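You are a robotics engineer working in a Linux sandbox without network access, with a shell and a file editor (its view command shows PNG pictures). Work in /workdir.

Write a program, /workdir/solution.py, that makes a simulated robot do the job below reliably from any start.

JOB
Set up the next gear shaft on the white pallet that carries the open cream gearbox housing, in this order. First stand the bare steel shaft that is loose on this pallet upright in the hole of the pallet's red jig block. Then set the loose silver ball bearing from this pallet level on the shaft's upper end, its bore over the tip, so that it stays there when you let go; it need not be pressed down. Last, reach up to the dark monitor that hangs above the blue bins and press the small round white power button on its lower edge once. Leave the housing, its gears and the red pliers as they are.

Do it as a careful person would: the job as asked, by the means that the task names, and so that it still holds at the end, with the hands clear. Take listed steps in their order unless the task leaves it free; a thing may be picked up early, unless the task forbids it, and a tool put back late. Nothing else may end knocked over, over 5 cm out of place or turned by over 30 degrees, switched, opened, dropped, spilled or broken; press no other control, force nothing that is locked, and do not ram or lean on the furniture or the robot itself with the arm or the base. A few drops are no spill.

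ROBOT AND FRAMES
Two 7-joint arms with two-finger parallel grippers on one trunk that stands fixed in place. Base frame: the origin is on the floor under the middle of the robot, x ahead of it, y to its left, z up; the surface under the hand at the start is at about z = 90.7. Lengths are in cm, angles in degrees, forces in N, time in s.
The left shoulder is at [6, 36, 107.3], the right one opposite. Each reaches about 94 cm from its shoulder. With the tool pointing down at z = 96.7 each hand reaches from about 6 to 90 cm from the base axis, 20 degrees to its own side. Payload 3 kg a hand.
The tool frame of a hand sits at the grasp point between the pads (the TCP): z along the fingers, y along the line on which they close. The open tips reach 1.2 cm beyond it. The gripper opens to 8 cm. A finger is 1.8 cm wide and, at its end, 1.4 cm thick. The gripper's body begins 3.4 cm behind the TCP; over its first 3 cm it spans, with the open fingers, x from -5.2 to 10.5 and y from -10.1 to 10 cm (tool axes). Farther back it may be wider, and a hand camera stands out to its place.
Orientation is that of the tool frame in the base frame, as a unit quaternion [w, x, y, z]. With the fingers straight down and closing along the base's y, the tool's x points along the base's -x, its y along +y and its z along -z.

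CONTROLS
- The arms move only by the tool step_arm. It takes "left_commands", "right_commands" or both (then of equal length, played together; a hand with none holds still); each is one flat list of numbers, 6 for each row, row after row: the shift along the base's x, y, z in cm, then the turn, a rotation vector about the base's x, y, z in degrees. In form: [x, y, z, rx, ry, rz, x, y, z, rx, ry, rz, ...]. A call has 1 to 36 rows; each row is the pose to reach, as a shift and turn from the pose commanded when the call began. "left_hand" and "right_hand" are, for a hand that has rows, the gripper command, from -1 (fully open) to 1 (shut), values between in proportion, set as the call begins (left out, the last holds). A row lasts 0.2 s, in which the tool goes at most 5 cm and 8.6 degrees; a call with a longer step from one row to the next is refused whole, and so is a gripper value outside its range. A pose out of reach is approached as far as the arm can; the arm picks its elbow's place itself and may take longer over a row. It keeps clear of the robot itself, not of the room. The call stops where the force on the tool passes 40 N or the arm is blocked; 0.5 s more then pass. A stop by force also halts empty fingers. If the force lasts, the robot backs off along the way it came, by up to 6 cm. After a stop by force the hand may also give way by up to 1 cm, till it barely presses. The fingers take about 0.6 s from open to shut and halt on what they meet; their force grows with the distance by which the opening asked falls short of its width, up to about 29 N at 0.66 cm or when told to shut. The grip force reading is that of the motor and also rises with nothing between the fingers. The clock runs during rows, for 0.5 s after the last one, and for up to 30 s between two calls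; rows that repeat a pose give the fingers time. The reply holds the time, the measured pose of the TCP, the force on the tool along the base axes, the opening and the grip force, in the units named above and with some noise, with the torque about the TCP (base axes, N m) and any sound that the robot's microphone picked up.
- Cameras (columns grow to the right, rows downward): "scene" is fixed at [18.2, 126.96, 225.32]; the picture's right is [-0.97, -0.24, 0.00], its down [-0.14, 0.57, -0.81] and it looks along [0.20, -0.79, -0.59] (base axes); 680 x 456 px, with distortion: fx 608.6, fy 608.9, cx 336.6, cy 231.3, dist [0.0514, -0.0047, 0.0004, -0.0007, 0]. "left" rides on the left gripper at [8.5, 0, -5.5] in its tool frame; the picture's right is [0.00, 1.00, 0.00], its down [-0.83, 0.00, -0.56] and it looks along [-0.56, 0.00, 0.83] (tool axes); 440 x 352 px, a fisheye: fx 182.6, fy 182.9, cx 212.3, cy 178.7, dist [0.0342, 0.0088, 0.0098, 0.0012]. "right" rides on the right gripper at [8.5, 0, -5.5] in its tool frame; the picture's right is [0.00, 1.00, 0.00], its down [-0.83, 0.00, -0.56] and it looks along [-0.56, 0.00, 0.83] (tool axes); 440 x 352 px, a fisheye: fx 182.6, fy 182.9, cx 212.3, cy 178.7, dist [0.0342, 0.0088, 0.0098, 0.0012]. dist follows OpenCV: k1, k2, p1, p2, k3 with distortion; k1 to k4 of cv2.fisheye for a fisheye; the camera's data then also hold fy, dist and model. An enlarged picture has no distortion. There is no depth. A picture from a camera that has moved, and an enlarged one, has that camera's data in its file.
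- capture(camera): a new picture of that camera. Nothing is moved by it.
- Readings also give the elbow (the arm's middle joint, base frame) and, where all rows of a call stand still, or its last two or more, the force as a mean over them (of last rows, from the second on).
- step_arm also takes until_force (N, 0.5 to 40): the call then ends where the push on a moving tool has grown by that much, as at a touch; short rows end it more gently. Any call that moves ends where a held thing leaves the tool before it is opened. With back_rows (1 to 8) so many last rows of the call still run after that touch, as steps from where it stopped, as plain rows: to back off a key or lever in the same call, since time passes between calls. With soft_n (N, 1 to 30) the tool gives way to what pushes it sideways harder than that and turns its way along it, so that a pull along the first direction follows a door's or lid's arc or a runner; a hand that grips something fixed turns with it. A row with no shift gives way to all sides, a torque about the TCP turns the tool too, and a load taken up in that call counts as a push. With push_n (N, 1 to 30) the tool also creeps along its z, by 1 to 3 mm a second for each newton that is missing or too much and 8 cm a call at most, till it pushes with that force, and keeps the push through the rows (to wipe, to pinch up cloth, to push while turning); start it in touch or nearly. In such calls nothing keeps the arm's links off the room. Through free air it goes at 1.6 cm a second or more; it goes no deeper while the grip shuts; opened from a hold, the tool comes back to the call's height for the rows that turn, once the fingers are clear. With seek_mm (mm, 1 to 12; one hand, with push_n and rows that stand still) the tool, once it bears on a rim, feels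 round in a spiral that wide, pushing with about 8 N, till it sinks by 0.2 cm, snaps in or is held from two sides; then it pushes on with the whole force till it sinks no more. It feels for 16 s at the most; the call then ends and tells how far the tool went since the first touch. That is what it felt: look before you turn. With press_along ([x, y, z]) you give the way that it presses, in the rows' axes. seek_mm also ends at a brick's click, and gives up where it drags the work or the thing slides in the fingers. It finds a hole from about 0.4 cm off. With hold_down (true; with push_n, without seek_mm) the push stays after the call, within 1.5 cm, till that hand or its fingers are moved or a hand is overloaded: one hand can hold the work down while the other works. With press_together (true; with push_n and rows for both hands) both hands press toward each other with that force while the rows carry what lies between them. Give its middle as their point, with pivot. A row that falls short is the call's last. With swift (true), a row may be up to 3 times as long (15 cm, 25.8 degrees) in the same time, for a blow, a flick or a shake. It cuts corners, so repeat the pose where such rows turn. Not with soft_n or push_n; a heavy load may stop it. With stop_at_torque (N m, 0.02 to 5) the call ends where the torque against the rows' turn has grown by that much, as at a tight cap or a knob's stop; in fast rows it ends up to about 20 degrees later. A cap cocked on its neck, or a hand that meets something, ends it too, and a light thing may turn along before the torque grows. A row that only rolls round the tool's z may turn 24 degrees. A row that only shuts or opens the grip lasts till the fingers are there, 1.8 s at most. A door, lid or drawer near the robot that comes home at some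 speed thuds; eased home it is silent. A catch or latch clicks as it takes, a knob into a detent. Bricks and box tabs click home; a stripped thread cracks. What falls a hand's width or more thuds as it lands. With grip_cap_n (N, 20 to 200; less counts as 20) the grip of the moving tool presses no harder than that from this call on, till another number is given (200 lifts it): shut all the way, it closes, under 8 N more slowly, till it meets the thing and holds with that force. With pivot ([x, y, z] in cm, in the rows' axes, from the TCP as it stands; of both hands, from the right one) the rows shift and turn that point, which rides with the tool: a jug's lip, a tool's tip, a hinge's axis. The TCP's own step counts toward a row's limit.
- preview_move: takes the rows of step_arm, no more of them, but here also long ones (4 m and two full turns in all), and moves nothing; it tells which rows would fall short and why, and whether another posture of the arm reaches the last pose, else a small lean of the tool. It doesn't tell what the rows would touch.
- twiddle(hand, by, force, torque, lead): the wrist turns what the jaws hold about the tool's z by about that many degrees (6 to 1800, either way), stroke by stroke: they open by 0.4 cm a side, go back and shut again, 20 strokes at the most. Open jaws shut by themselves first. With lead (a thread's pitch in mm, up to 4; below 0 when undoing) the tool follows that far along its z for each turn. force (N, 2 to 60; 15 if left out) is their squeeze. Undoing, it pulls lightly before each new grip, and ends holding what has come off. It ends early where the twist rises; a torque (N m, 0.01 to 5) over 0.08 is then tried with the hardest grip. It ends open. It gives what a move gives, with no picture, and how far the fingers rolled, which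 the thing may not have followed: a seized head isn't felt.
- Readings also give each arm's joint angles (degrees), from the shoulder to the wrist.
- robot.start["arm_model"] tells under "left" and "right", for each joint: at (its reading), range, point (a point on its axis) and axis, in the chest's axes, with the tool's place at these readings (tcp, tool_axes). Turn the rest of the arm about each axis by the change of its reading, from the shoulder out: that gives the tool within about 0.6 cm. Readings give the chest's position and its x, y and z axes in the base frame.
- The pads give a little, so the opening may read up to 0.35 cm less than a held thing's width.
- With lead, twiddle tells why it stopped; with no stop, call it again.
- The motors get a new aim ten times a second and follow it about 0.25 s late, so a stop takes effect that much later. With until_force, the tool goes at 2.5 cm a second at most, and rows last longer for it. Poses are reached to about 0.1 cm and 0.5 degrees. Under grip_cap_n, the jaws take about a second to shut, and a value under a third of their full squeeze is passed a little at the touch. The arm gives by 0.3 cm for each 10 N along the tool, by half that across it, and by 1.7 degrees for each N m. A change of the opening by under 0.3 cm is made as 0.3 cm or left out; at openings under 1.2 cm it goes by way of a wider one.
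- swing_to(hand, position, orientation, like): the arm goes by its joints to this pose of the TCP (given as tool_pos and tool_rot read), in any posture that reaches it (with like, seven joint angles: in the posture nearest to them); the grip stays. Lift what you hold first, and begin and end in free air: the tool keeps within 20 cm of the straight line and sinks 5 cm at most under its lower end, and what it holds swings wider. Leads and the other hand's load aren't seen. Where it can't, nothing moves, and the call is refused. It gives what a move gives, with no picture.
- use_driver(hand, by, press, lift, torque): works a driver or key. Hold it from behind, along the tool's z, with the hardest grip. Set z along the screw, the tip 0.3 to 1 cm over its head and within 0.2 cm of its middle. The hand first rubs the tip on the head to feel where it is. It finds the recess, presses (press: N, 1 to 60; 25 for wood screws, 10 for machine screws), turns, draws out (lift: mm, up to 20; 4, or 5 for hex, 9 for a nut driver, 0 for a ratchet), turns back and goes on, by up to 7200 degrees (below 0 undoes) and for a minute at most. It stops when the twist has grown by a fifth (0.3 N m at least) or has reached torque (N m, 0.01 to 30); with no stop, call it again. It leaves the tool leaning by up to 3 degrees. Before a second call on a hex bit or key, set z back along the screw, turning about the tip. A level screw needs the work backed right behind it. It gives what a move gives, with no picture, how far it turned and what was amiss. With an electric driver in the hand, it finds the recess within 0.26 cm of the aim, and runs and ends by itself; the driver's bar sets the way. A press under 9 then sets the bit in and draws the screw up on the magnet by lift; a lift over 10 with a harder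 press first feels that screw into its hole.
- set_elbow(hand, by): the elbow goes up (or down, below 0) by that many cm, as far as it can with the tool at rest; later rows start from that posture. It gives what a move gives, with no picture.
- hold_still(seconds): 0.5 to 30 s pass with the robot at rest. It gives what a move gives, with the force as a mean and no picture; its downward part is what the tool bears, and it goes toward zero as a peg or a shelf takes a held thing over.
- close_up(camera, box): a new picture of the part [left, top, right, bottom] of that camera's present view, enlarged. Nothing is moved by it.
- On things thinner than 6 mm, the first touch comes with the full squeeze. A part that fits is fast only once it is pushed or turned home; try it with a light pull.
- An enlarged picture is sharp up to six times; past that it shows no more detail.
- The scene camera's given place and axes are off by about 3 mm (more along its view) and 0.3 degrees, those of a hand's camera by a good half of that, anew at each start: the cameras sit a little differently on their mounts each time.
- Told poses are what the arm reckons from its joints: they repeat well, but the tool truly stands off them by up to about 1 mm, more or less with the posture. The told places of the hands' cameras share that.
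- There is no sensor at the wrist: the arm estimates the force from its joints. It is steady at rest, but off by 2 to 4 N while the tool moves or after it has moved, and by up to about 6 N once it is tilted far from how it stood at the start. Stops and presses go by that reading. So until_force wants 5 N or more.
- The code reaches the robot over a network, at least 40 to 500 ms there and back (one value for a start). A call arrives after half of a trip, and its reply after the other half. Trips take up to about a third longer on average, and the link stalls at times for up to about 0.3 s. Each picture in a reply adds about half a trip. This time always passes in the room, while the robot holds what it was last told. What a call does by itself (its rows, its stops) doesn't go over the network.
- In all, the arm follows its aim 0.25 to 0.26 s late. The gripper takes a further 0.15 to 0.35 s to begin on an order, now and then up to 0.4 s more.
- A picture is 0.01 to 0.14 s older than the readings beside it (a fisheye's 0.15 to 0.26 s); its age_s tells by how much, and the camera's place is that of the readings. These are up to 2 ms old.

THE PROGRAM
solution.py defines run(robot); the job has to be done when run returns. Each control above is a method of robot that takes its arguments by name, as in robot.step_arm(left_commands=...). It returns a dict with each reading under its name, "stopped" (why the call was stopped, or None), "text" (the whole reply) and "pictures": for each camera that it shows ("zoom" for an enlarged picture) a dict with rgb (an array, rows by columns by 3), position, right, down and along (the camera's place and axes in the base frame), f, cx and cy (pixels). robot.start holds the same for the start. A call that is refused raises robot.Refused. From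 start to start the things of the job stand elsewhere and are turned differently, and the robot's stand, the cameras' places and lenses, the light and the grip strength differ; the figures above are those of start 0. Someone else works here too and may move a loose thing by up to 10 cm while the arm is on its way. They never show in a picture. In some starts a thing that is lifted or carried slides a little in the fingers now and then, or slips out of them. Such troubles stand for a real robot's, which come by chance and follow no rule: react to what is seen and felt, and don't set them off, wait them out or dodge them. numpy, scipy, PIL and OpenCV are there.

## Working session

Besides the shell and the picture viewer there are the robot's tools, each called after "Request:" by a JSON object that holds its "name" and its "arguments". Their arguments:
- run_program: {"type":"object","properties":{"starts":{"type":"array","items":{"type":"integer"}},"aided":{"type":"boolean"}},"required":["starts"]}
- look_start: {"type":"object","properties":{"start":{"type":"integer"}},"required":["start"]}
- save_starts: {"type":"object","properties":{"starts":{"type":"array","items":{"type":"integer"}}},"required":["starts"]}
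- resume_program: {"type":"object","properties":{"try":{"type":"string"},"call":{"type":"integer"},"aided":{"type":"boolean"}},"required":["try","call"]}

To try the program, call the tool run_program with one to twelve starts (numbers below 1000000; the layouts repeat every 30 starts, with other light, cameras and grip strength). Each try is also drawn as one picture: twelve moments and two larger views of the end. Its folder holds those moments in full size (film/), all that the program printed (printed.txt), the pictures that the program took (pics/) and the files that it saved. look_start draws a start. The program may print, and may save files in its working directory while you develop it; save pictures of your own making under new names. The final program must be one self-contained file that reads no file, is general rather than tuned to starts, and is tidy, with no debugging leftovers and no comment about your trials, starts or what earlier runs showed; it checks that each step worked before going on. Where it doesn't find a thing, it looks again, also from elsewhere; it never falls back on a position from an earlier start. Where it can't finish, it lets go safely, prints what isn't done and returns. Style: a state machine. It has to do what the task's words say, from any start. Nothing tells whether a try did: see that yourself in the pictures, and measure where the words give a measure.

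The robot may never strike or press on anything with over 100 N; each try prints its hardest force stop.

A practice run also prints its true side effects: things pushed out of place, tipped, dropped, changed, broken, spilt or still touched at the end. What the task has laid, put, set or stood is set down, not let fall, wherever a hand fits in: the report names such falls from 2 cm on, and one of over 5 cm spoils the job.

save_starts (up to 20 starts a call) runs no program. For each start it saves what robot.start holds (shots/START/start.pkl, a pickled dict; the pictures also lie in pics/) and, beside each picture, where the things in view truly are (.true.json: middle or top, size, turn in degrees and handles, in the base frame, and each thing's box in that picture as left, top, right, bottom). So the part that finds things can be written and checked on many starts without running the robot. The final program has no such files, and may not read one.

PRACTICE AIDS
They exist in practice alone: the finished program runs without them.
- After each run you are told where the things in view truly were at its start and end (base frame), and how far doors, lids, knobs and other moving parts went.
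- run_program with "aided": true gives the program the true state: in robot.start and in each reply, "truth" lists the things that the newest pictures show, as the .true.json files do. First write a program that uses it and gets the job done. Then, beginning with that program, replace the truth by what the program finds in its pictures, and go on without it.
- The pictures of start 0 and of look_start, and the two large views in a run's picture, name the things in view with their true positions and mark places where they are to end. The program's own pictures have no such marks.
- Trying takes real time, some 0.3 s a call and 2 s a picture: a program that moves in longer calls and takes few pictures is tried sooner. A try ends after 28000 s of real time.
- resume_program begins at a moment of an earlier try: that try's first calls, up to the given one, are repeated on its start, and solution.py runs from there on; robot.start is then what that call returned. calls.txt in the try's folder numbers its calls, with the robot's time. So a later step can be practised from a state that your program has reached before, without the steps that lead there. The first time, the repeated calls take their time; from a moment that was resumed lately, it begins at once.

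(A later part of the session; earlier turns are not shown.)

```bash
cd /workdir && cat build.sh && ./build.sh && wc -l solution.py && tail -30 solution.py && grep -n "truth\|debug\|open(" solution.py | head
```

```text
#!/bin/bash
# ./build.sh [dev]  concatenates src into solution.py
cd /workdir
python3 - <<'P'
import glob
open('solution.py','w').write('\n\n\n'.join(open(f).read().strip('\n') for f in sorted(glob.glob('src/[a-y]_*.py')))+'\n')
P
[ "$1" = dev ] && cat src/z_debug.py >> solution.py
python3 -m py_compile solution.py && wc -l solution.py
1220 solution.py
1220 solution.py
        """Sets the held part down where it was taken from."""
        spot = compose(self.taken_from, relative(self.load, upright([0, 0, 0])))
        if flat_distance(spot.origin, self.hand.aim.origin) > 1.5:
            self.travel(shifted(spot, 3.0 * UP))
        self.hand.feel_towards(shifted(spot, -0.5 * UP))
        self.let_go()

    def let_go(self):
        """Opens the fingers and lifts them off the part."""
        part, hand = self.part, self.hand
        hand.set_opening(part.width + GRIP_PLAY)
        self.places[part.name], self.load = compose(hand.pose, self.load), None
        hand.move(shifted(hand.aim, APPROACH * UP), 1.0)

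    def poking_pose(self, gap):
        """The right tool's pose, slanted both ways, with one corner of an open finger this far before the button."""
        axes = tool_pose(self.button.origin, azimuth(-self.button.axes[:, 2]) + 30, 68).axes @ turn("z", 65)
        return Pose(along(self.button, gap) - axes @ [-0.85, FULL_OPENING / 2 + 1.35, FINGER_TIP], axes)

    def leave_monitor(self):
        """Backs a raised hand away from the monitor and brings it down over the pallet."""
        hand = self.hand
        if self.part is None and angle_between(hand.pose.axes[:, 2], -UP) > 50:
            hand.move(shifted(hand.aim, -6 * hand.aim.axes[:, 2]), 2.0)
            hand.move(tool_pose(self.ready_pose().origin + [4, 0, 18], pitch=60))
            hand.move(self.ready_pose())


def run(robot):
    Job(robot).run()
```

```bash
cd /workdir && sed -n 1,420p solution.py
```

```text
"""Stand the steel shaft in the red jig, set the bearing on its tip, press the monitor's power button.

Things are found by fitting edge models of the parts to enlarged hand-camera pictures.
Lengths are in cm, angles in degrees and forces in N; places are in the robot's base frame.
"""
import itertools
from collections import namedtuple
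from enum import Enum

import cv2
import numpy as np
from scipy import ndimage
from scipy.spatial import cKDTree
from scipy.spatial.transform import Rotation

UP = np.array([0.0, 0.0, 1.0])

# The work station. These only tell where to look first; every place that is acted on is measured.
WORK_AREA = np.array([46.0, -1.0, 92.0])
MONITOR_FROM_PALLET = np.array([30.0, 0.0, 55.0])

# The parts. A profile lists radius and height.
SHAFT_PROFILE = [(0.69, 0.0), (0.69, 2.8), (0.965, 3.08), (0.965, 4.47), (1.375, 4.471), (1.445, 4.54), (1.445, 8.415),
                 (1.375, 8.485), (0.965, 8.486), (0.965, 9.86), (0.69, 10.22), (0.69, 10.72), (0.635, 10.78)]
SHAFT_LENGTH = 10.78
SHAFT_WIDTH = 2.89
SHAFT_SEAT = 9.89  # the height on the shaft at which the bearing comes to rest
BEARING_PROFILE = [(1.0, 1.34), (1.06, 1.4), (1.31, 1.4), (1.36, 1.31), (1.97, 1.3), (2.05, 1.4), (2.26, 1.4), (2.35, 1.31)]
BEARING_WIDTH = 4.7
BEARING_HEIGHT = 1.4
JIG_SIZE = (9.3, 8.2, 3.7)
HOLE_RADIUS = 0.84
HOLE_DEPTH = 2.9
PALLET_SIZE = (38.2, 35.0)
PALLET_CHAMFER = 3.6
HOUSING_HEIGHT = 7.8
BUTTON_RADIUS = 0.6


# ---------------------------------------------------------------- geometry

Pose = namedtuple("Pose", "origin axes")  # the columns of axes are the thing's own x, y and z


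def unit(v):
    return v / np.linalg.norm(v, axis=-1, keepdims=True)


def turn(axis, angle):
    return Rotation.from_euler(axis, angle, degrees=True).as_matrix()


def azimuth(v):
    return float(np.degrees(np.arctan2(v[1], v[0])))


def angle_between(a, b):
    return float(np.degrees(np.arccos(np.clip(unit(a) @ unit(b), -1, 1))))


def angle_off(a, b):
    """The angle of the turn that takes one pose's axes into another's."""
    return float(np.degrees(Rotation.from_matrix(a.axes @ b.axes.T).magnitude()))


def flat_distance(a, b):
    return float(np.linalg.norm((a - b)[:2]))


def upright(origin, yaw=0.0):
    return Pose(np.array(origin, float), turn("z", yaw))


def to_world(pose, points):
    return np.asarray(points, float) @ pose.axes.T + pose.origin


def to_local(pose, points):
    return (np.asarray(points, float) - pose.origin) @ pose.axes


def along(pose, height):
    """The point at this height on a thing's own axis."""
    return pose.origin + height * pose.axes[:, 2]


def lean(pose):
    return angle_between(pose.axes[:, 2], UP)


def aligning(start, end):
    """The smallest rotation that takes one direction into another."""
    return Rotation.from_rotvec(unit(np.cross(start, end) + 1e-12) * np.radians(angle_between(start, end))).as_matrix()


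def meeting_point(starts, directions):
    """The point nearest to all of these lines, and how far the farthest passes from it."""
    across = np.eye(3) - directions[:, :, None] * directions[:, None, :]
    point = np.linalg.solve(across.sum(0), np.einsum("nij,nj->i", across, starts))
    return point, np.linalg.norm(np.cross(point - starts, directions), axis=1).max()


def shifted(pose, shift):
    return Pose(pose.origin + shift, pose.axes)


def compose(outer, inner):
    return Pose(to_world(outer, inner.origin), outer.axes @ inner.axes)


def relative(outer, pose):
    return Pose(to_local(outer, pose.origin), outer.axes.T @ pose.axes)


# ---------------------------------------------------------------- edge models
# A model gives, for an eye placed in the thing's own frame, rows of [point, direction] on its visible edges.

EDGE_SPACING = 0.15


def segment(start, end, spacing=EDGE_SPACING):
    start, end = np.array(start, float), np.array(end, float)
    count = max(1, int(np.linalg.norm(end - start) / spacing))
    points = start + np.outer((np.arange(count) + 0.5) / count, end - start)
    return np.hstack([points, np.tile(unit(end - start), (count, 1))])


def polygon(corners, height, spacing=EDGE_SPACING):
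    corners = [(x, y, height) for x, y in corners]
    return np.vstack([segment(a, b, spacing) for a, b in zip(corners, corners[1:] + corners[:1])])


def circle(radius, height, spacing=EDGE_SPACING):
    angles = np.linspace(0, 2 * np.pi, int(2 * np.pi * radius / spacing), endpoint=False)
    cos, sin, zero = np.cos(angles), np.sin(angles), np.zeros_like(angles)
    return np.column_stack([radius * cos, radius * sin, zero + height, -sin, cos, zero])


def flanks(radius, low, high, eye):
    """The two outlines of a cylinder."""
    spread = np.arccos(min(1.0, radius / max(np.hypot(eye[0], eye[1]), 1e-6)))
    angles = np.arctan2(eye[1], eye[0]) + np.array([-spread, spread])
    feet = radius * np.column_stack([np.cos(angles), np.sin(angles)])
    return np.vstack([segment([*foot, low], [*foot, high]) for foot in feet])


def unhidden(edges, eye, solid):
    """The edges whose line of sight does not pass through the solid, which is a test of radius and height."""
    steps = np.geomspace(0.04, 12.0, 32)[:, None, None]
    probes = edges[:, :3] + steps * unit(eye - edges[:, :3])
    return edges[~solid(np.hypot(probes[..., 0], probes[..., 1]), probes[..., 2]).any(axis=0)]


SHAFT_RIMS = np.vstack([circle(radius, height) for radius, height in SHAFT_PROFILE])
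BEARING_RIMS = np.vstack([circle(radius, height, 0.2) for radius, height in BEARING_PROFILE + [(2.35, 0.09)]])


def shaft_edges(eye):
    """The shaft; its origin is the middle of its foot."""
    radii, heights = zip(*SHAFT_PROFILE)
    sides = [flanks(radius, low, high, eye)
             for (radius, low), (next_radius, high) in zip(SHAFT_PROFILE, SHAFT_PROFILE[1:]) if radius == next_radius]
    return unhidden(np.vstack([SHAFT_RIMS, *sides]), eye,
                    lambda radius, height: radius < np.interp(height, heights, radii, left=0, right=0) - 0.005)


def seated_shaft_edges(eye):
    """What shows of the shaft while its foot is in the jig."""
    edges = shaft_edges(eye)
    return edges[edges[:, 2] > HOLE_DEPTH]


def bearing_edges(eye):
    """The bearing; its origin is the middle of its lower face."""
    radii, heights = zip(*BEARING_PROFILE)
    edges = np.vstack([BEARING_RIMS, flanks(BEARING_WIDTH / 2, 0.09, BEARING_HEIGHT - 0.09, eye)])
    return unhidden(edges, eye, lambda radius, height: (height > 0.1) & (radius < radii[-1] - 0.005)
                    & (height < np.interp(radius, radii, heights, left=0) - 0.01))


JIG_OUTLINE = polygon(np.array([(1, 1), (-1, 1), (-1, -1), (1, -1)]) * JIG_SIZE[:2] / 2, -0.08, 0.3)
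JIG_HOLE = circle(HOLE_RADIUS, -0.05, 0.08)


def jig_edges(eye):
    """The jig's top; its origin is the middle of the hole's mouth."""
    return np.vstack([JIG_OUTLINE, JIG_HOLE])


def filled_jig_edges(eye):
    """The jig's top while the shaft hides its hole."""
    return JIG_OUTLINE


HOUSING_EDGES = np.vstack([
    polygon([(4.3, -10.5), (5.3, -8.5), (6.7, -8.5), (6.7, 4.8), (5.3, 4.8), (5.3, 9.3), (4.6, 10.5), (3.4, 11.05),
             (-3.4, 11.05), (-4.6, 10.5), (-5.3, 9.3), (-5.3, 4.8), (-6.7, 4.8), (-6.7, -8.5), (-5.3, -8.5),
             (-4.3, -10.5), (-3.2, -11.05), (3.2, -11.05)], 0, 0.5),
    polygon([(3, -8.4), (3, 8.3), (-3, 8.3), (-3, -8.4)], 0, 0.5),
    *[segment([side * 6.7, y + offset, 0], [side * 9.1, y + offset, 0], 0.3)
      for side, y in ((1, -5.3), (-1, 1.3)) for offset in (-0.7, 0.7)]])


def housing_edges(eye):
    """The housing's rim and the two shaft ends that stick out of it; its origin is the middle of the rim."""
    return HOUSING_EDGES


def pallet_edges(eye):
    """The pallet's top; its origin is the middle of it."""
    x, y = np.array(PALLET_SIZE) / 2
    half = [(x, PALLET_CHAMFER - y), (x, y - PALLET_CHAMFER), (x - PALLET_CHAMFER, y), (PALLET_CHAMFER - x, y)]
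    return polygon(half + [(-a, -b) for a, b in half], 0, 0.6)


BUTTON_RIM = circle(BUTTON_RADIUS, -0.02, 0.05)
BEZEL_LINES = np.vstack([segment([-4, y, z], [4, y, z], 0.25) for y, z in ((0.95, -0.2), (-0.85, -0.35))])
FACING_ROBOT = np.array([[0.0, 0.0, -1.0], [-1.0, 0.0, 0.0], [0.0, 1.0, 0.0]])


def button_edges(eye):
    """The power button on the monitor's lower bezel; its origin is the middle of its face, and its z points out."""
    return np.vstack([BUTTON_RIM, BEZEL_LINES])


# ---------------------------------------------------------------- pictures and model fitting

class View:
    """An enlarged hand-camera picture. The mount is the camera's shift and turn off its told pose."""

    def __init__(self, picture, mount):
        self.rgb = np.asarray(picture["rgb"], np.float32)
        self.smooth = cv2.GaussianBlur(self.rgb, (0, 0), 0.8)
        self.focal = float(picture["f"])
        self.centre = np.array([picture["cx"], picture["cy"]], float)
        self.told = camera_pose(picture)
        self.remount(mount)

    def remount(self, mount):
        self.camera = compose(self.told, Pose(mount[:3], Rotation.from_rotvec(mount[3:]).as_matrix()))

    def project(self, points):
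        local = to_local(self.camera, points)
        return self.centre + self.focal * local[..., :2] / np.maximum(local[..., 2:], 1.0)

    def shows(self, pixels, border=2):
        return ((pixels >= border) & (pixels < np.array(self.rgb.shape[1::-1]) - border)).all(axis=-1)

    def pixels_per_cm(self, point):
        return self.focal / max(to_local(self.camera, point)[2], 1.0)

    def plan(self, centre, reach, step):
        """The level plane round the centre as seen from above; rows run along x, columns along y."""
        places = centre + square_grid(reach, step)
        return sample(self.smooth, self.project(places), cv2.BORDER_CONSTANT), places

    def edges(self, model, pose):
        """The points of the model's edges, their pixels and the edges' normals there."""
        edges = model(to_local(pose, self.camera.origin))
        points = to_world(pose, edges[:, :3])
        pixels = self.project(points)
        tangents = self.project(points + 0.01 * edges[:, 3:] @ pose.axes.T) - pixels
        return points, pixels, unit(np.column_stack([-tangents[:, 1], tangents[:, 0]]) + 1e-9)

    def grain(self, blur):
        """For each pixel the doubled angle of its edge, as a vector whose length saturates with the contrast."""
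        gx, gy = (cv2.Sobel(self.smooth, cv2.CV_32F, *order, scale=1 / 8) for order in ((1, 0), (0, 1)))
        tensor = np.dstack([(gx * gx - gy * gy).mean(2), (2 * gx * gy).mean(2), (gx * gx + gy * gy).mean(2)])
        tensor = cv2.GaussianBlur(tensor, (0, 0), max(0.8, blur))
        return tensor[..., :2] / (tensor[..., 2:] + 3 * np.percentile(tensor[..., 2], 30) + 2.0)

    def edge_strength(self, pixels, normals, offsets):
        """From 0 to 1, how clearly an edge crosses each normal at each of the evenly spaced offsets."""
        tangents = np.column_stack([normals[:, 1], -normals[:, 0]])
        lines = pixels[:, None] + offsets[:, None] * normals[:, None]
        colours = np.mean([sample(self.smooth, lines + side * tangents[:, None]) for side in (-3, -1.5, 0, 1.5, 3)], 0)
        spacing = offsets[1] - offsets[0]
        slope = np.sqrt((np.gradient(colours, spacing, axis=1) ** 2).mean(2))
        crest = np.maximum(slope - ndimage.gaussian_filter1d(slope, 2.0 / spacing, axis=1), 0)
        peaks = crest / (ndimage.maximum_filter1d(crest, int(3 / spacing) | 1, axis=1) + 1e-6)
        return self.shows(pixels)[:, None] * peaks ** 2 * crest ** 2 / (crest ** 2 + 0.5)


def camera_pose(picture):
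    return Pose(np.array(picture["position"], float), np.column_stack([picture[k] for k in ("right", "down", "along")]))


def square_grid(reach, step):
    count = np.ceil(reach / step - 1e-6)
    ticks = np.arange(-count, count + 1) * step
    return np.stack(np.meshgrid(ticks, ticks, [0.0], indexing="ij"), axis=-1)[:, :, 0]


def sample(image, pixels, border=cv2.BORDER_REPLICATE):
    return cv2.remap(image, pixels.astype(np.float32), None, cv2.INTER_LINEAR, borderMode=border)


def scan(view, model, plane, reach, orientations, step=0.2):
    """Poses on a square of the plane's x and y at which the model's edges agree with the picture, best first."""
    grain = view.grain(0.35 * step * view.pixels_per_cm(plane.origin))
    half = min(reach, 12 * step)
    shifts = square_grid(half, step).reshape(-1, 3) @ plane.axes.T
    found = []
    for tile in to_world(plane, square_grid(reach - half, 2 * half).reshape(-1, 3)):
        for axes in orientations:
            points, pixels, normals = view.edges(model, Pose(tile, axes))
            if not view.shows(pixels).any():
                continue
            pick = slice(None, None, 1 + len(points) // 160)
            nx, ny = normals[pick].T
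            seen = sample(grain, view.project(shifts[:, None] + points[pick]), cv2.BORDER_CONSTANT)
            score = (seen[..., 0] * (nx * nx - ny * ny) + seen[..., 1] * 2 * nx * ny).mean(1)
            found.append((score.max(), Pose(tile + shifts[score.argmax()], axes)))
    return [pose for _, pose in sorted(found, key=lambda entry: -entry[0])]


Fit = namedtuple("Fit", "pose support mount")
Freedom = namedtuple("Freedom", "shift rise tilt spin")  # how far a fit may take a pose from its guess

ON_PALLET = Freedom(1.0, 0.1, 0.3, 3.0)
RESTING = Freedom(1.0, 1.0, 0.1, 15.0)
STANDING = Freedom(1.0, 0.3, 3.0, 3.0)
FREE = Freedom(1.0, 1.0, 15.0, 15.0)
MOUNT_FREEDOM = np.array([0.25] * 3 + [np.radians(0.25)] * 3)


def fit(views, model, guess, freedom, slack=0.3, mount=None):
    """Pulls the model's edges onto those of the pictures, from up to about the slack away.

    With a mount given, the camera's mount is fitted too. The support is the share of the model that lies on edges.
    """
    spread = np.array([freedom.shift] * 2 + [freedom.rise] + list(np.radians([freedom.tilt] * 2 + [freedom.spin])))
    stiffness = np.concatenate([spread, MOUNT_FREEDOM if mount is not None else np.full(6, 1e-6)]) ** -2.0
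    pose, drift = guess, np.concatenate([np.zeros(6), np.zeros(6) if mount is None else mount])
    for share in (1.0, 0.6, 0.35, 0.2, 0.1, 0.0, 0.0):
        terms = [edge_terms(view, model, pose, share * slack) for view in views]
        change = np.zeros(12)
        for _ in range(5):
            matrix, pull = np.diag(stiffness), -stiffness * drift
            for jacobian, offsets, strength, width in terms:
                near = strength * np.exp(-0.5 * ((offsets - (jacobian @ change)[:, None]) / width) ** 2)
                mass = near.sum(1) * (offsets[1] - offsets[0])
                target = near @ offsets / (near.sum(1) + 1e-9)
                weight = mass / (mass + 0.15) / (2.0 * width) ** 2
                matrix = matrix + jacobian.T @ (jacobian * weight[:, None])
                pull = pull + jacobian.T @ (weight * target)
            change = np.linalg.solve(matrix, pull)
        drift += change
        pose = Pose(pose.origin + change[:3], Rotation.from_rotvec(change[3:6]).as_matrix() @ pose.axes)
        if mount is not None:
            mount = drift[6:].copy()
            for view in views:
                view.remount(mount)
    return Fit(pose, float(np.mean([support(view, model, pose) for view in views])), mount)


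def edge_terms(view, model, pose, slack):
    """How each edge point moves along its normal with the pose and the mount, and the edges that lie near it."""
    points, pixels, normals = view.edges(model, pose)
    width = max(1.2, slack * view.pixels_per_cm(points.mean(0)))
    offsets = np.arange(-2.5 * width - 3, 2.5 * width + 3.01, 0.5 if width < 4 else 1.0)
    local = np.maximum(to_local(view.camera, points), [-np.inf, -np.inf, 1.0])
    gain = np.column_stack([normals, -(normals * local[:, :2]).sum(1) / local[:, 2]]) * view.focal / local[:, 2:]
    world_gain = gain @ view.camera.axes.T
    jacobian = np.hstack([world_gain, np.cross(points - pose.origin, world_gain), -gain, np.cross(gain, local)])
    return jacobian, offsets, view.edge_strength(pixels, normals, offsets), width


def support(view, model, pose):
    """From 0 to 1, how well the model's edges lie on those of the picture."""
    points, pixels, normals = view.edges(model, pose)
    tolerance = max(0.7, 0.04 * view.pixels_per_cm(points.mean(0)))
    offsets = np.arange(-8, 8.01, 0.5)
    return float(view.edge_strength(pixels, normals, offsets)[:, np.abs(offsets) <= tolerance].max(1).mean())


def best(fits):
    return max(fits, key=lambda found: found.support, default=Fit(None, 0.0, None))


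def best_fit(views, model, guesses, freedom, slack=0.3):
    return best(fit(views, model, guess, freedom, slack) for guess in guesses)


def colour_patches(view, centre, reach, test, thickness):
    """Middle and yaw of the long side of each patch of a colour on the level plane round the centre, largest first."""
    step = 0.25
    image, places = view.plan(centre, reach, step)
    kernel = np.ones((int(thickness / step),) * 2, np.uint8)
    mask = cv2.morphologyEx(test(*np.moveaxis(image, 2, 0)).astype(np.uint8), cv2.MORPH_CLOSE, np.ones((3, 3), np.uint8))
    labels, count = ndimage.label(cv2.morphologyEx(mask, cv2.MORPH_OPEN, kernel))
    patches = []
    for points in sorted((places[labels == label + 1] for label in range(count)), key=len, reverse=True)[:4]:
        middle, sides, yaw = cv2.minAreaRect(points[:, :2].astype(np.float32))
        patches.append((np.append(middle, centre[2]), yaw + (90 if sides[1] > sides[0] else 0)))
    return patches


def is_teal(red, green, blue):
    return (green > 1.4 * red + 8) & (blue > 1.2 * red) & (green > 0.7 * blue)


def is_red(red, green, blue):
    return (red > 1.35 * green + 10) & (red > 1.2 * blue + 10)


def yawed(*yaws):
    return [turn("z", yaw) for yaw in yaws]


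def spot_housing(view):
    """The open housing, told from other gearboxes by the row of teal gears that shows inside its rim."""
    guesses = [guess for middle, yaw in colour_patches(view, WORK_AREA + (HOUSING_HEIGHT + 2) * UP, 40, is_teal, 1.2)
               for guess in scan(view, housing_edges, upright(middle - 2 * UP), 3.5,
                                 yawed(*[yaw + side + off for side in (90, 270) for off in (-3, 0, 3)]), 0.3)[:3]]
    return best_fit([view], housing_edges, guesses, STANDING)


def spot_pallet(view, housing):
    yaw = (azimuth(housing.axes[:, 0]) + 90) % 180 - 90
```

```bash
cd /workdir && sed -n 421,820p solution.py
```

```text
    guesses = scan(view, pallet_edges, upright(housing.origin - HOUSING_HEIGHT * UP), 14, yawed(yaw), 0.3)
    return best_fit([view], pallet_edges, guesses[:3], STANDING)


def spot_jig(view, pallet, model):
    guesses = [guess for middle, yaw in colour_patches(view, along(pallet, JIG_SIZE[2]), 24, is_red, 2.5)
               for guess in scan(view, model, upright(middle), 2.4,
                                 yawed(*[yaw + side + off for side in (0, 90) for off in range(-12, 13, 3)]))[:3]]
    return best_fit([view], model, [guess for guess in guesses if on_pallet(pallet, guess.origin)], ON_PALLET)


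def spot_button(view, expected):
    orientations = [axes @ FACING_ROBOT for axes in yawed(-24, -12, 0, 12, 24)]
    guesses = scan(view, button_edges, Pose(expected, FACING_ROBOT), 16, orientations, 0.12)
    return best_fit([view], button_edges, guesses[:8], FREE, 0.2)


def screen_glow(view, button):
    """How bright the screen above the button is, measured against the bezel beside it."""
    screen = square_grid(3.5, 0.25) + [0, 6, -0.3]
    bezel = square_grid(3.5, 0.25) * [1, 0.12, 0] + [0, 0, -0.2]
    screen, bezel = (np.median(sample(view.smooth, view.project(to_world(button, patch)))) for patch in (screen, bezel))
    return float((screen + 10) / (bezel + 10))


def clutter_round(view, pallet, place, radius):
    """Points of the pallet, beyond this radius from the place, where the picture shows something other than bare top."""
    step = 0.1
    image, places = view.plan(np.append(place[:2], pallet.origin[2] + 0.5), radius + 4.0, step)
    contrast = cv2.morphologyEx(image, cv2.MORPH_GRADIENT, np.ones((3, 3), np.uint8)).max(2)
    outside = np.linalg.norm((places - place)[..., :2], axis=-1) > radius
    in_sight = on_pallet(pallet, places, 0.6) & view.shows(view.project(places), 6)
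    labels, _ = ndimage.label((contrast > 24) & outside & in_sight)
    large = [label + 1 for label, (rows, columns) in enumerate(ndimage.find_objects(labels))
             if np.hypot(rows.stop - rows.start, columns.stop - columns.start) * step > 1.6]
    return places[np.isin(labels, large)]


def on_pallet(pallet, points, border=0.0):
    return (np.abs(to_local(pallet, points)[..., :2]) < np.array(PALLET_SIZE) / 2 - border).all(axis=-1)


# ---------------------------------------------------------------- the arms

TOOL_DOWN = np.diag([-1.0, 1.0, -1.0])
FINGER_TIP = 1.2  # how far the fingers reach beyond the TCP
FULL_OPENING = 8.0
FULL_STRETCH = 70.0  # from the shoulder to the wrist
WRIST_RANGE = 145.0  # the yaw that the wrist gives to either side of its middle
TOUCH = 7.0  # the force that counts as a touch


class Setback(Exception):
    """A step did not work out; the text says how."""


def tool_pose(position, yaw=0.0, pitch=0.0):
    """Fingers down with the camera looking along the yaw; the pitch raises the fingers in that direction."""
    return Pose(np.array(position, float), turn("z", yaw) @ turn("y", -pitch) @ TOOL_DOWN)


class Hand:
    """One arm with its gripper and its camera."""

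    def __init__(self, robot, side):
        self.robot, self.side = robot, side
        self.outward = 1.0 if side == "left" else -1.0
        self.shoulder = np.array(robot.start["chest position"]) + [6.0, 36.0 * self.outward, 0.0]
        self.rest = tool_pose(self.shoulder + [38.0, 2.0 * self.outward, 14.0])
        self.note(robot.start)
        self.aim = self.pose  # the pose that the arm was last told; it rests a hair off it
        self.first_joints = list(self.joints)
        self.lens = robot.start["pictures"][side]
        self.camera = relative(self.pose, camera_pose(self.lens))
        self.mount = np.zeros(6)
        self.calibrated = False

    def note(self, reply):
        """Takes over the readings of a reply."""
        w, x, y, z = reply[self.side + "_tool_rot"]
        self.pose = Pose(np.array(reply[self.side + "_tool_pos"], float), Rotation.from_quat([x, y, z, w]).as_matrix())
        self.opening = reply[self.side + "_opening"]
        self.joints = reply[self.side + "_joint angles"]
        self.stopped = reply["stopped"]

    def stretch(self, pose):
        """How far the wrist has to be from the shoulder for this pose."""
        x, y, z = to_local(pose, self.shoulder)
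        return float(np.hypot(np.hypot(x, y) - 8.8, z + 21.0))

    def middle_yaw(self, point):
        """The yaw at which the wrist is in the middle of its range when the tool is at this point."""
        return azimuth(point - self.shoulder) - 45.0 * self.outward

    def yaw_and_tilt(self, pose):
        """A tool pose's yaw, within half a turn of the wrist's middle, and its tilt as a rotation vector."""
        _, _, z, w = Rotation.from_matrix(pose.axes @ TOOL_DOWN.T).as_quat()
        middle = self.middle_yaw(pose.origin)
        yaw = middle + (2 * np.degrees(np.arctan2(z, w)) - middle + 180) % 360 - 180
        return yaw, Rotation.from_matrix(turn("z", -yaw) @ pose.axes @ TOOL_DOWN.T).as_rotvec()

    def twist(self, pose):
        """How far this pose turns the wrist from its middle."""
        return abs(self.yaw_and_tilt(pose)[0] - self.middle_yaw(pose.origin))

    def reaches(self, pose):
        return self.stretch(pose) <= FULL_STRETCH and self.twist(pose) <= WRIST_RANGE

    def route(self, start, goal, stride):
        """Poses from start to goal, a row apart, that turn the wrist the way its range allows."""
        (yaw, tilt), (last_yaw, last_tilt) = self.yaw_and_tilt(start), self.yaw_and_tilt(goal)
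        swing = abs(last_yaw - yaw) + np.degrees(np.linalg.norm(last_tilt - tilt))
        count = int(np.ceil(max(np.linalg.norm(goal.origin - start.origin) / stride, swing / 7.0, 1e-3)))
        return [Pose(start.origin + share * (goal.origin - start.origin),
                     turn("z", yaw + share * (last_yaw - yaw))
                     @ Rotation.from_rotvec(tilt + share * (last_tilt - tilt)).as_matrix() @ TOOL_DOWN)
                for share in np.arange(1, count + 1) / count]

    def step(self, poses, **options):
        """One call with a row for each pose."""
        turns = Rotation.from_matrix([pose.axes @ self.aim.axes.T for pose in poses]).as_rotvec(degrees=True)
        rows = np.hstack([[pose.origin - self.aim.origin for pose in poses], turns])
        self.note(self.robot.step_arm(**{self.side + "_commands": rows.ravel().tolist()}, **options))
        goal, now = poses[-1], self.pose
        self.aim = Pose(np.where(np.abs(goal.origin - now.origin) < 0.14, goal.origin, now.origin),
                        goal.axes if angle_off(goal, now) < 0.8 else now.axes)

    def miss(self, pose):
        """How far the tool is from a pose; three degrees count as a centimetre."""
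        return max(np.linalg.norm(pose.origin - self.pose.origin), angle_off(pose, self.pose) / 3)

    def follow(self, poses, **options):
        """Goes through the poses and comes to rest at the last."""
        poses = poses + poses[-1:] * 2
        for first in range(0, len(poses), 24):
            leg = poses[first:first + 24]
            self.step(leg, **options)
            if self.stopped or self.miss(leg[-1]) > 0.5:
                raise Setback(f"the {self.side} hand fell short: {self.stopped or 'out of reach'}")

    def move(self, goal, stride=4.0, **options):
        self.follow(self.route(self.aim, goal, stride), **options)

    def creep(self, goal):
        """A slow move close to things, which stops at a touch."""
        self.move(goal, 0.5, until_force=TOUCH)

    def feel_towards(self, goal):
        """Moves slowly until the tool or its load touches something, at most to the goal."""
        stride = max(0.25, np.linalg.norm(goal.origin - self.aim.origin) / 20)
        self.step(self.route(self.aim, goal, stride) + [goal] * 2, until_force=TOUCH)

    def resume_first_posture(self):
        """Swings the arm into the posture most like its first one that has the tool where it is."""
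        x, y, z, w = Rotation.from_matrix(self.aim.axes).as_quat().tolist()
        self.note(self.robot.swing_to(hand=self.side, position=self.aim.origin.tolist(), orientation=[w, x, y, z],
                                      like=self.first_joints))
        self.aim = self.pose

    def settle(self, **options):
        """Gives the fingers time to come to rest."""
        self.step([self.aim] * 7, **options)

    def set_opening(self, opening):
        self.settle(**{self.side + "_hand": 1.0 - 2.0 * opening / FULL_OPENING})

    def viewpoint(self, target, yaw, distance, slant, pitch=0.0):
        """A pose in reach from which the camera sees the target at this distance and slant from the vertical."""
        axes = tool_pose(target, yaw, pitch).axes
        pose = Pose(target + distance * (turn("z", yaw) @ turn("y", -slant) @ UP) - axes @ self.camera.origin, axes)
        while self.stretch(pose) > FULL_STRETCH - 1.0:
            pose = shifted(pose, 0.5 * unit((self.shoulder - pose.origin) * [1, 1, 0]))
        return pose

    def look(self, target, radius):
        """An enlarged picture of the ball of this radius round the target."""
        x, y, z = sight = to_local(compose(self.pose, self.camera), target)
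        off_axis = min(np.arctan2(np.hypot(x, y), z), 1.3)
        distorted = off_axis * (1 + np.dot(self.lens["dist"], off_axis ** np.array([2, 4, 6, 8])))
        middle = np.array([self.lens["cx"], self.lens["cy"]]) + self.lens["f"] * distorted * unit(sight[:2] + 1e-9)
        half = int(np.clip(self.lens["f"] * np.arctan2(radius, np.linalg.norm(sight)), 30, 115))
        left, top = np.clip(middle - half, 0, np.array(self.lens["rgb"].shape[1::-1]) - 2 * half).astype(int).tolist()
        reply = self.robot.close_up(camera=self.side, box=[left, top, left + 2 * half, top + 2 * half])
        return View(reply["pictures"]["zoom"], self.mount)


# ---------------------------------------------------------------- keeping clear
# A block is the lowest and the highest corner of a box in a thing's own frame.

HAND_BLOCKS = [([-2, -10.1, -5], [2, 10.1, -3.4]), ([-3.1, -10.1, -11], [3.1, 10.1, -5]),  # body
               ([-5.2, -2, -8], [-2.9, 2, -4.3]), ([7.3, -1.6, -7.7], [10.7, 1.6, -4.6]),  # fittings and camera
               ([3, -0.6, -10], [7.3, 0.6, -6.5])]
FINGER_BLOCKS = [([-0.9, 0, -1], [0.9, 1.4, FINGER_TIP]), ([-1.05, 0.6, -3.4], [1.05, 2.6, -1.6])]
WRIST_BLOCKS = [([-4.5, -4.5, -17], [4.5, 4.5, -11]), ([-7, -7, -28], [7, 7, -17])]
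HOUSING_BLOCKS = [([-5.5, -11.1, -7.8], [5.5, 11.1, 0]), ([-6.7, -8.5, -4], [6.7, 4.8, 0]),  # case
                  ([-5.1, -7.7, 0], [5.1, 3.7, 2.4]), ([-1.5, -3.4, 0], [1.5, 6, 4.7]),  # bearings and gears
                  ([6.7, -6.1, -0.8], [9.1, -4.5, 0.8]), ([-9.1, 0.5, -0.8], [-6.7, 2.1, 0.8])]  # shaft ends
STATION_BLOCKS = [([19.3, -90, -9], [40, 90, 1.4]), ([-25, -90, -9], [-19.3, 90, 1.4]),  # rails, in the pallet's frame
                  ([35, -90, -9], [60, 90, 90]), ([22, -30, 52], [40, 27, 90])]  # shelves and monitor
JIG_BLOCKS = [([-JIG_SIZE[0] / 2, -JIG_SIZE[1] / 2, -JIG_SIZE[2]], [JIG_SIZE[0] / 2, JIG_SIZE[1] / 2, 0])]
SHAFT_BLOCKS = [([-0.7, -0.7, 0], [0.7, 0.7, SHAFT_LENGTH]), ([-1.4, -1.4, 4.4], [1.4, 1.4, 8.5])]
BEARING_BLOCKS = [([-2.3, -2.3, 0], [2.3, 2.3, BEARING_HEIGHT])]


def skin(blocks, spacing):
    """Points all over the faces of the blocks."""
    points = []
    for low, high in blocks:
        ticks = [np.linspace(a, b, 1 + int(np.ceil((b - a) / spacing))) for a, b in zip(low, high)]
        grid = np.stack(np.meshgrid(*ticks), axis=-1).reshape(-1, 3)
        points.append(grid[(np.isclose(grid, low) | np.isclose(grid, high)).any(axis=1)])
    return np.vstack(points)


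HAND_SKIN = np.vstack([skin(HAND_BLOCKS, 1.3), skin(WRIST_BLOCKS, 3.0)])


def finger_skin(opening):
    finger = skin(FINGER_BLOCKS, 0.6) + [0, opening / 2, 0]
    return np.vstack([finger, finger * [1, -1, 1]])


def gaps(points, obstacles):
    """How far each point is from the obstacles, which are poses with their blocks; below 0 inside."""
    gap = np.inf
    for pose, blocks in obstacles:
        local = to_local(pose, points)
        for low, high in blocks:
            beyond = np.maximum(low - local, local - high)
            gap = np.minimum(gap, np.linalg.norm(np.maximum(beyond, 0), axis=-1) + np.minimum(beyond.max(axis=-1), 0))
    return gap


def clearance(points, obstacles):
    return gaps(points, obstacles).min()


# ---------------------------------------------------------------- the job

class Part(namedtuple("Part", "name edges placed_edges blocks width length grips slant base_edges seat mouth hover")):
    """A thing to be placed.

    grips: pitches of the tool against the part, each with the TCP's height on it, in order of preference
    slant: the slant from which it is best looked at
    seat:  its height in the end, in the frame of its base, which is the thing it is put in or on
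    mouth: how far above the seat it may first touch the base
    hover: how far above the seat it leaves the base in view
    """

    def middle(self, pose):
        return along(pose, self.length / 2)


SHAFT = Part("shaft", shaft_edges, seated_shaft_edges, SHAFT_BLOCKS, SHAFT_WIDTH, SHAFT_LENGTH,
             grips=[(0, 7.9), (-20, 7.7), (20, 7.7), (45, 6.9), (-65, 6.9)], slant=27,
             base_edges=jig_edges, seat=-HOLE_DEPTH, mouth=HOLE_DEPTH, hover=HOLE_DEPTH + 3.0)
BEARING = Part("bearing", bearing_edges, bearing_edges, BEARING_BLOCKS, BEARING_WIDTH, BEARING_HEIGHT,
               grips=[(0, 1.2), (-20, 1.2), (20, 1.2), (-35, 1.2), (35, 1.2), (-65, 0.7)], slant=12,
               base_edges=seated_shaft_edges, seat=SHAFT_SEAT, mouth=SHAFT_LENGTH - SHAFT_SEAT, hover=4.6)

STEPS = ["stand the shaft in the jig", "set the bearing on the shaft", "press the monitor's power button"]
SURE = 0.6  # the support from which a fit to close pictures is trusted
LIKELY = 0.45  # the same for a wide picture
GRIP_PLAY = 1.6  # how much wider than the part the fingers are opened
APPROACH = 6.5  # the height from which the fingers come down on a part
MONITOR_PITCH = 80.0  # lets the camera see the monitor while the elbow stays high above the pallet
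MAX_SETBACKS = 7  # in a row
MAX_PICKS = 20  # of one part


class State(Enum):
    SURVEY = "survey"
    FIND_PART = "find_part"
    PICK_PART = "pick_part"
    PLACE_PART = "place_part"
    CHECK_PART = "check_part"
    FIND_BUTTON = "find_button"
    CHECK_SCREEN = "check_screen"
    PRESS_BUTTON = "press_button"
    RECOVER = "recover"
    GIVE_UP = "give_up"
    PARK = "park"
    END = None


class Job:
    """The state machine. Each state is a method that returns the next state or raises a Setback."""

    def __init__(self, robot):
        self.robot = robot
        self.hands = [Hand(robot, "right"), Hand(robot, "left")]
        self.hand = self.hands[0]
        self.steps_done = self.setbacks = self.picks = 0
        self.failed_grasps = []
        self.pallet = self.housing = self.jig = self.button = None
        self.places = {}  # the pose of each part that has been seen and is not in the hand, by name
        self.clutter = np.zeros((0, 3))
        self.load = None  # the pose of the held part in the tool's frame
        self.taken_from = None
        self.dark_glow = None  # the screen's glow before the press
        self.button_tried = False  # since it was last measured

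    def run(self):
        state = State.SURVEY
        while state is not State.END:
            try:
                state = getattr(self, state.value)()
            except (Setback, self.robot.Refused) as trouble:
                self.note_setback(trouble)
                state = {State.GIVE_UP: State.PARK, State.PARK: State.END}.get(state, State.RECOVER)
            if (self.setbacks > MAX_SETBACKS or self.picks > MAX_PICKS) and state not in (State.PARK, State.END):
                state = State.GIVE_UP
        for step in STEPS[self.steps_done:]:
            print("Not done:", step)

    def note_setback(self, trouble):
        print(f"Setback: {trouble}.")
        self.setbacks += 1

    @property
    def part(self):
        """The part that is to be placed next, if any."""
        return (SHAFT, BEARING, None, None)[self.steps_done]

    @property
    def base(self):
        """The pose of the thing that takes this part."""
        return self.jig if self.part is SHAFT else self.places[SHAFT.name]

    # ------------------------------------------------------------ states

    def survey(self):
        """Finds the pallet by its housing, and the jig on it."""
        for hand in self.hands:
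            hand.move(hand.rest)
        for back, aside in ((0, 0), (0, -14), (0, 14), (6, 0)):
            self.hand.move(tool_pose(WORK_AREA + [-back, aside, 34], pitch=-10))
            view = self.hand.look(WORK_AREA + [0, aside, 0], 30)
            housing = spot_housing(view)
            if housing.support < LIKELY:
                continue
            pallet = spot_pallet(view, housing.pose)
            if pallet.support < LIKELY:
                continue
            self.housing, self.pallet = (upright(pose.origin, azimuth(pose.axes[:, 0])) for pose in (housing.pose, pallet.pose))
            self.find_jig(view)
            self.calibrate()
            return State.FIND_PART
        raise Setback("the pallet with the open housing is not in sight")

    def find_part(self):
        """Searches wide pictures for the loose part, and measures it from close by."""
        part = self.part
        self.unwind_arm()
        self.places.pop(part.name, None)
        dismissed = []
        for view in self.overviews():
            self.sees_jig(view)
            for spotted in self.spot_part(view, dismissed):
                self.take_hand_for(tool_pose(along(spotted, part.length)), tool_pose(along(self.base, part.seat + 8)))
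                if self.examine(part.edges, spotted, part.slant):
                    return State.PICK_PART
                dismissed.append(spotted.origin)
        raise Setback(f"the {part.name} is not in sight")

    def pick_part(self):
        """Closes the fingers on the part, looking twice on the way that it is still there, and lifts it."""
        grasp = self.plan_grasp()
        part, hand = self.part, self.hand
        hand.set_opening(part.width + GRIP_PLAY)
        self.travel(shifted(grasp, APPROACH * UP))
        self.confirm_part_unmoved()
        hand.feel_towards(grasp)
        if hand.miss(grasp) > 0.5:
            self.failed_grasps.append(grasp)
            raise Setback(f"the fingers met something on their way to the {part.name}")
        self.confirm_part_unmoved()
        hand.set_opening(0.0)
        if not self.grips_full_width():
            self.failed_grasps.append(grasp)
            hand.set_opening(part.width + GRIP_PLAY)
            raise Setback(f"the fingers did not close on the {part.name}")
        self.taken_from = self.places.pop(part.name)
        self.load = relative(hand.pose, self.taken_from)
        self.picks, self.setbacks, self.failed_grasps = self.picks + 1, 0, []
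        hand.move(shifted(hand.aim, 4.0 * UP), 1.0)
        return State.PLACE_PART

    def place_part(self):
        """Lines the part up over its base, lowers it until it bears, and lets go once it is seen to be home."""
        part, hand = self.part, self.hand
        over_origin = flat_distance(self.look_at_load().origin, self.taken_from.origin) < 1.5
        if over_origin and not self.grips_full_width():
            self.put_back()
            raise Setback(f"the {part.name} has slid to the finger tips")
        self.line_up()
        home = self.plan_placing()
        hand.creep(shifted(home, (part.mouth + 0.5) * UP))
        hand.feel_towards(shifted(home, -0.6 * UP))
        if not hand.stopped or abs(self.look_at_load().origin[2] - along(self.base, part.seat)[2]) > 0.3:
```

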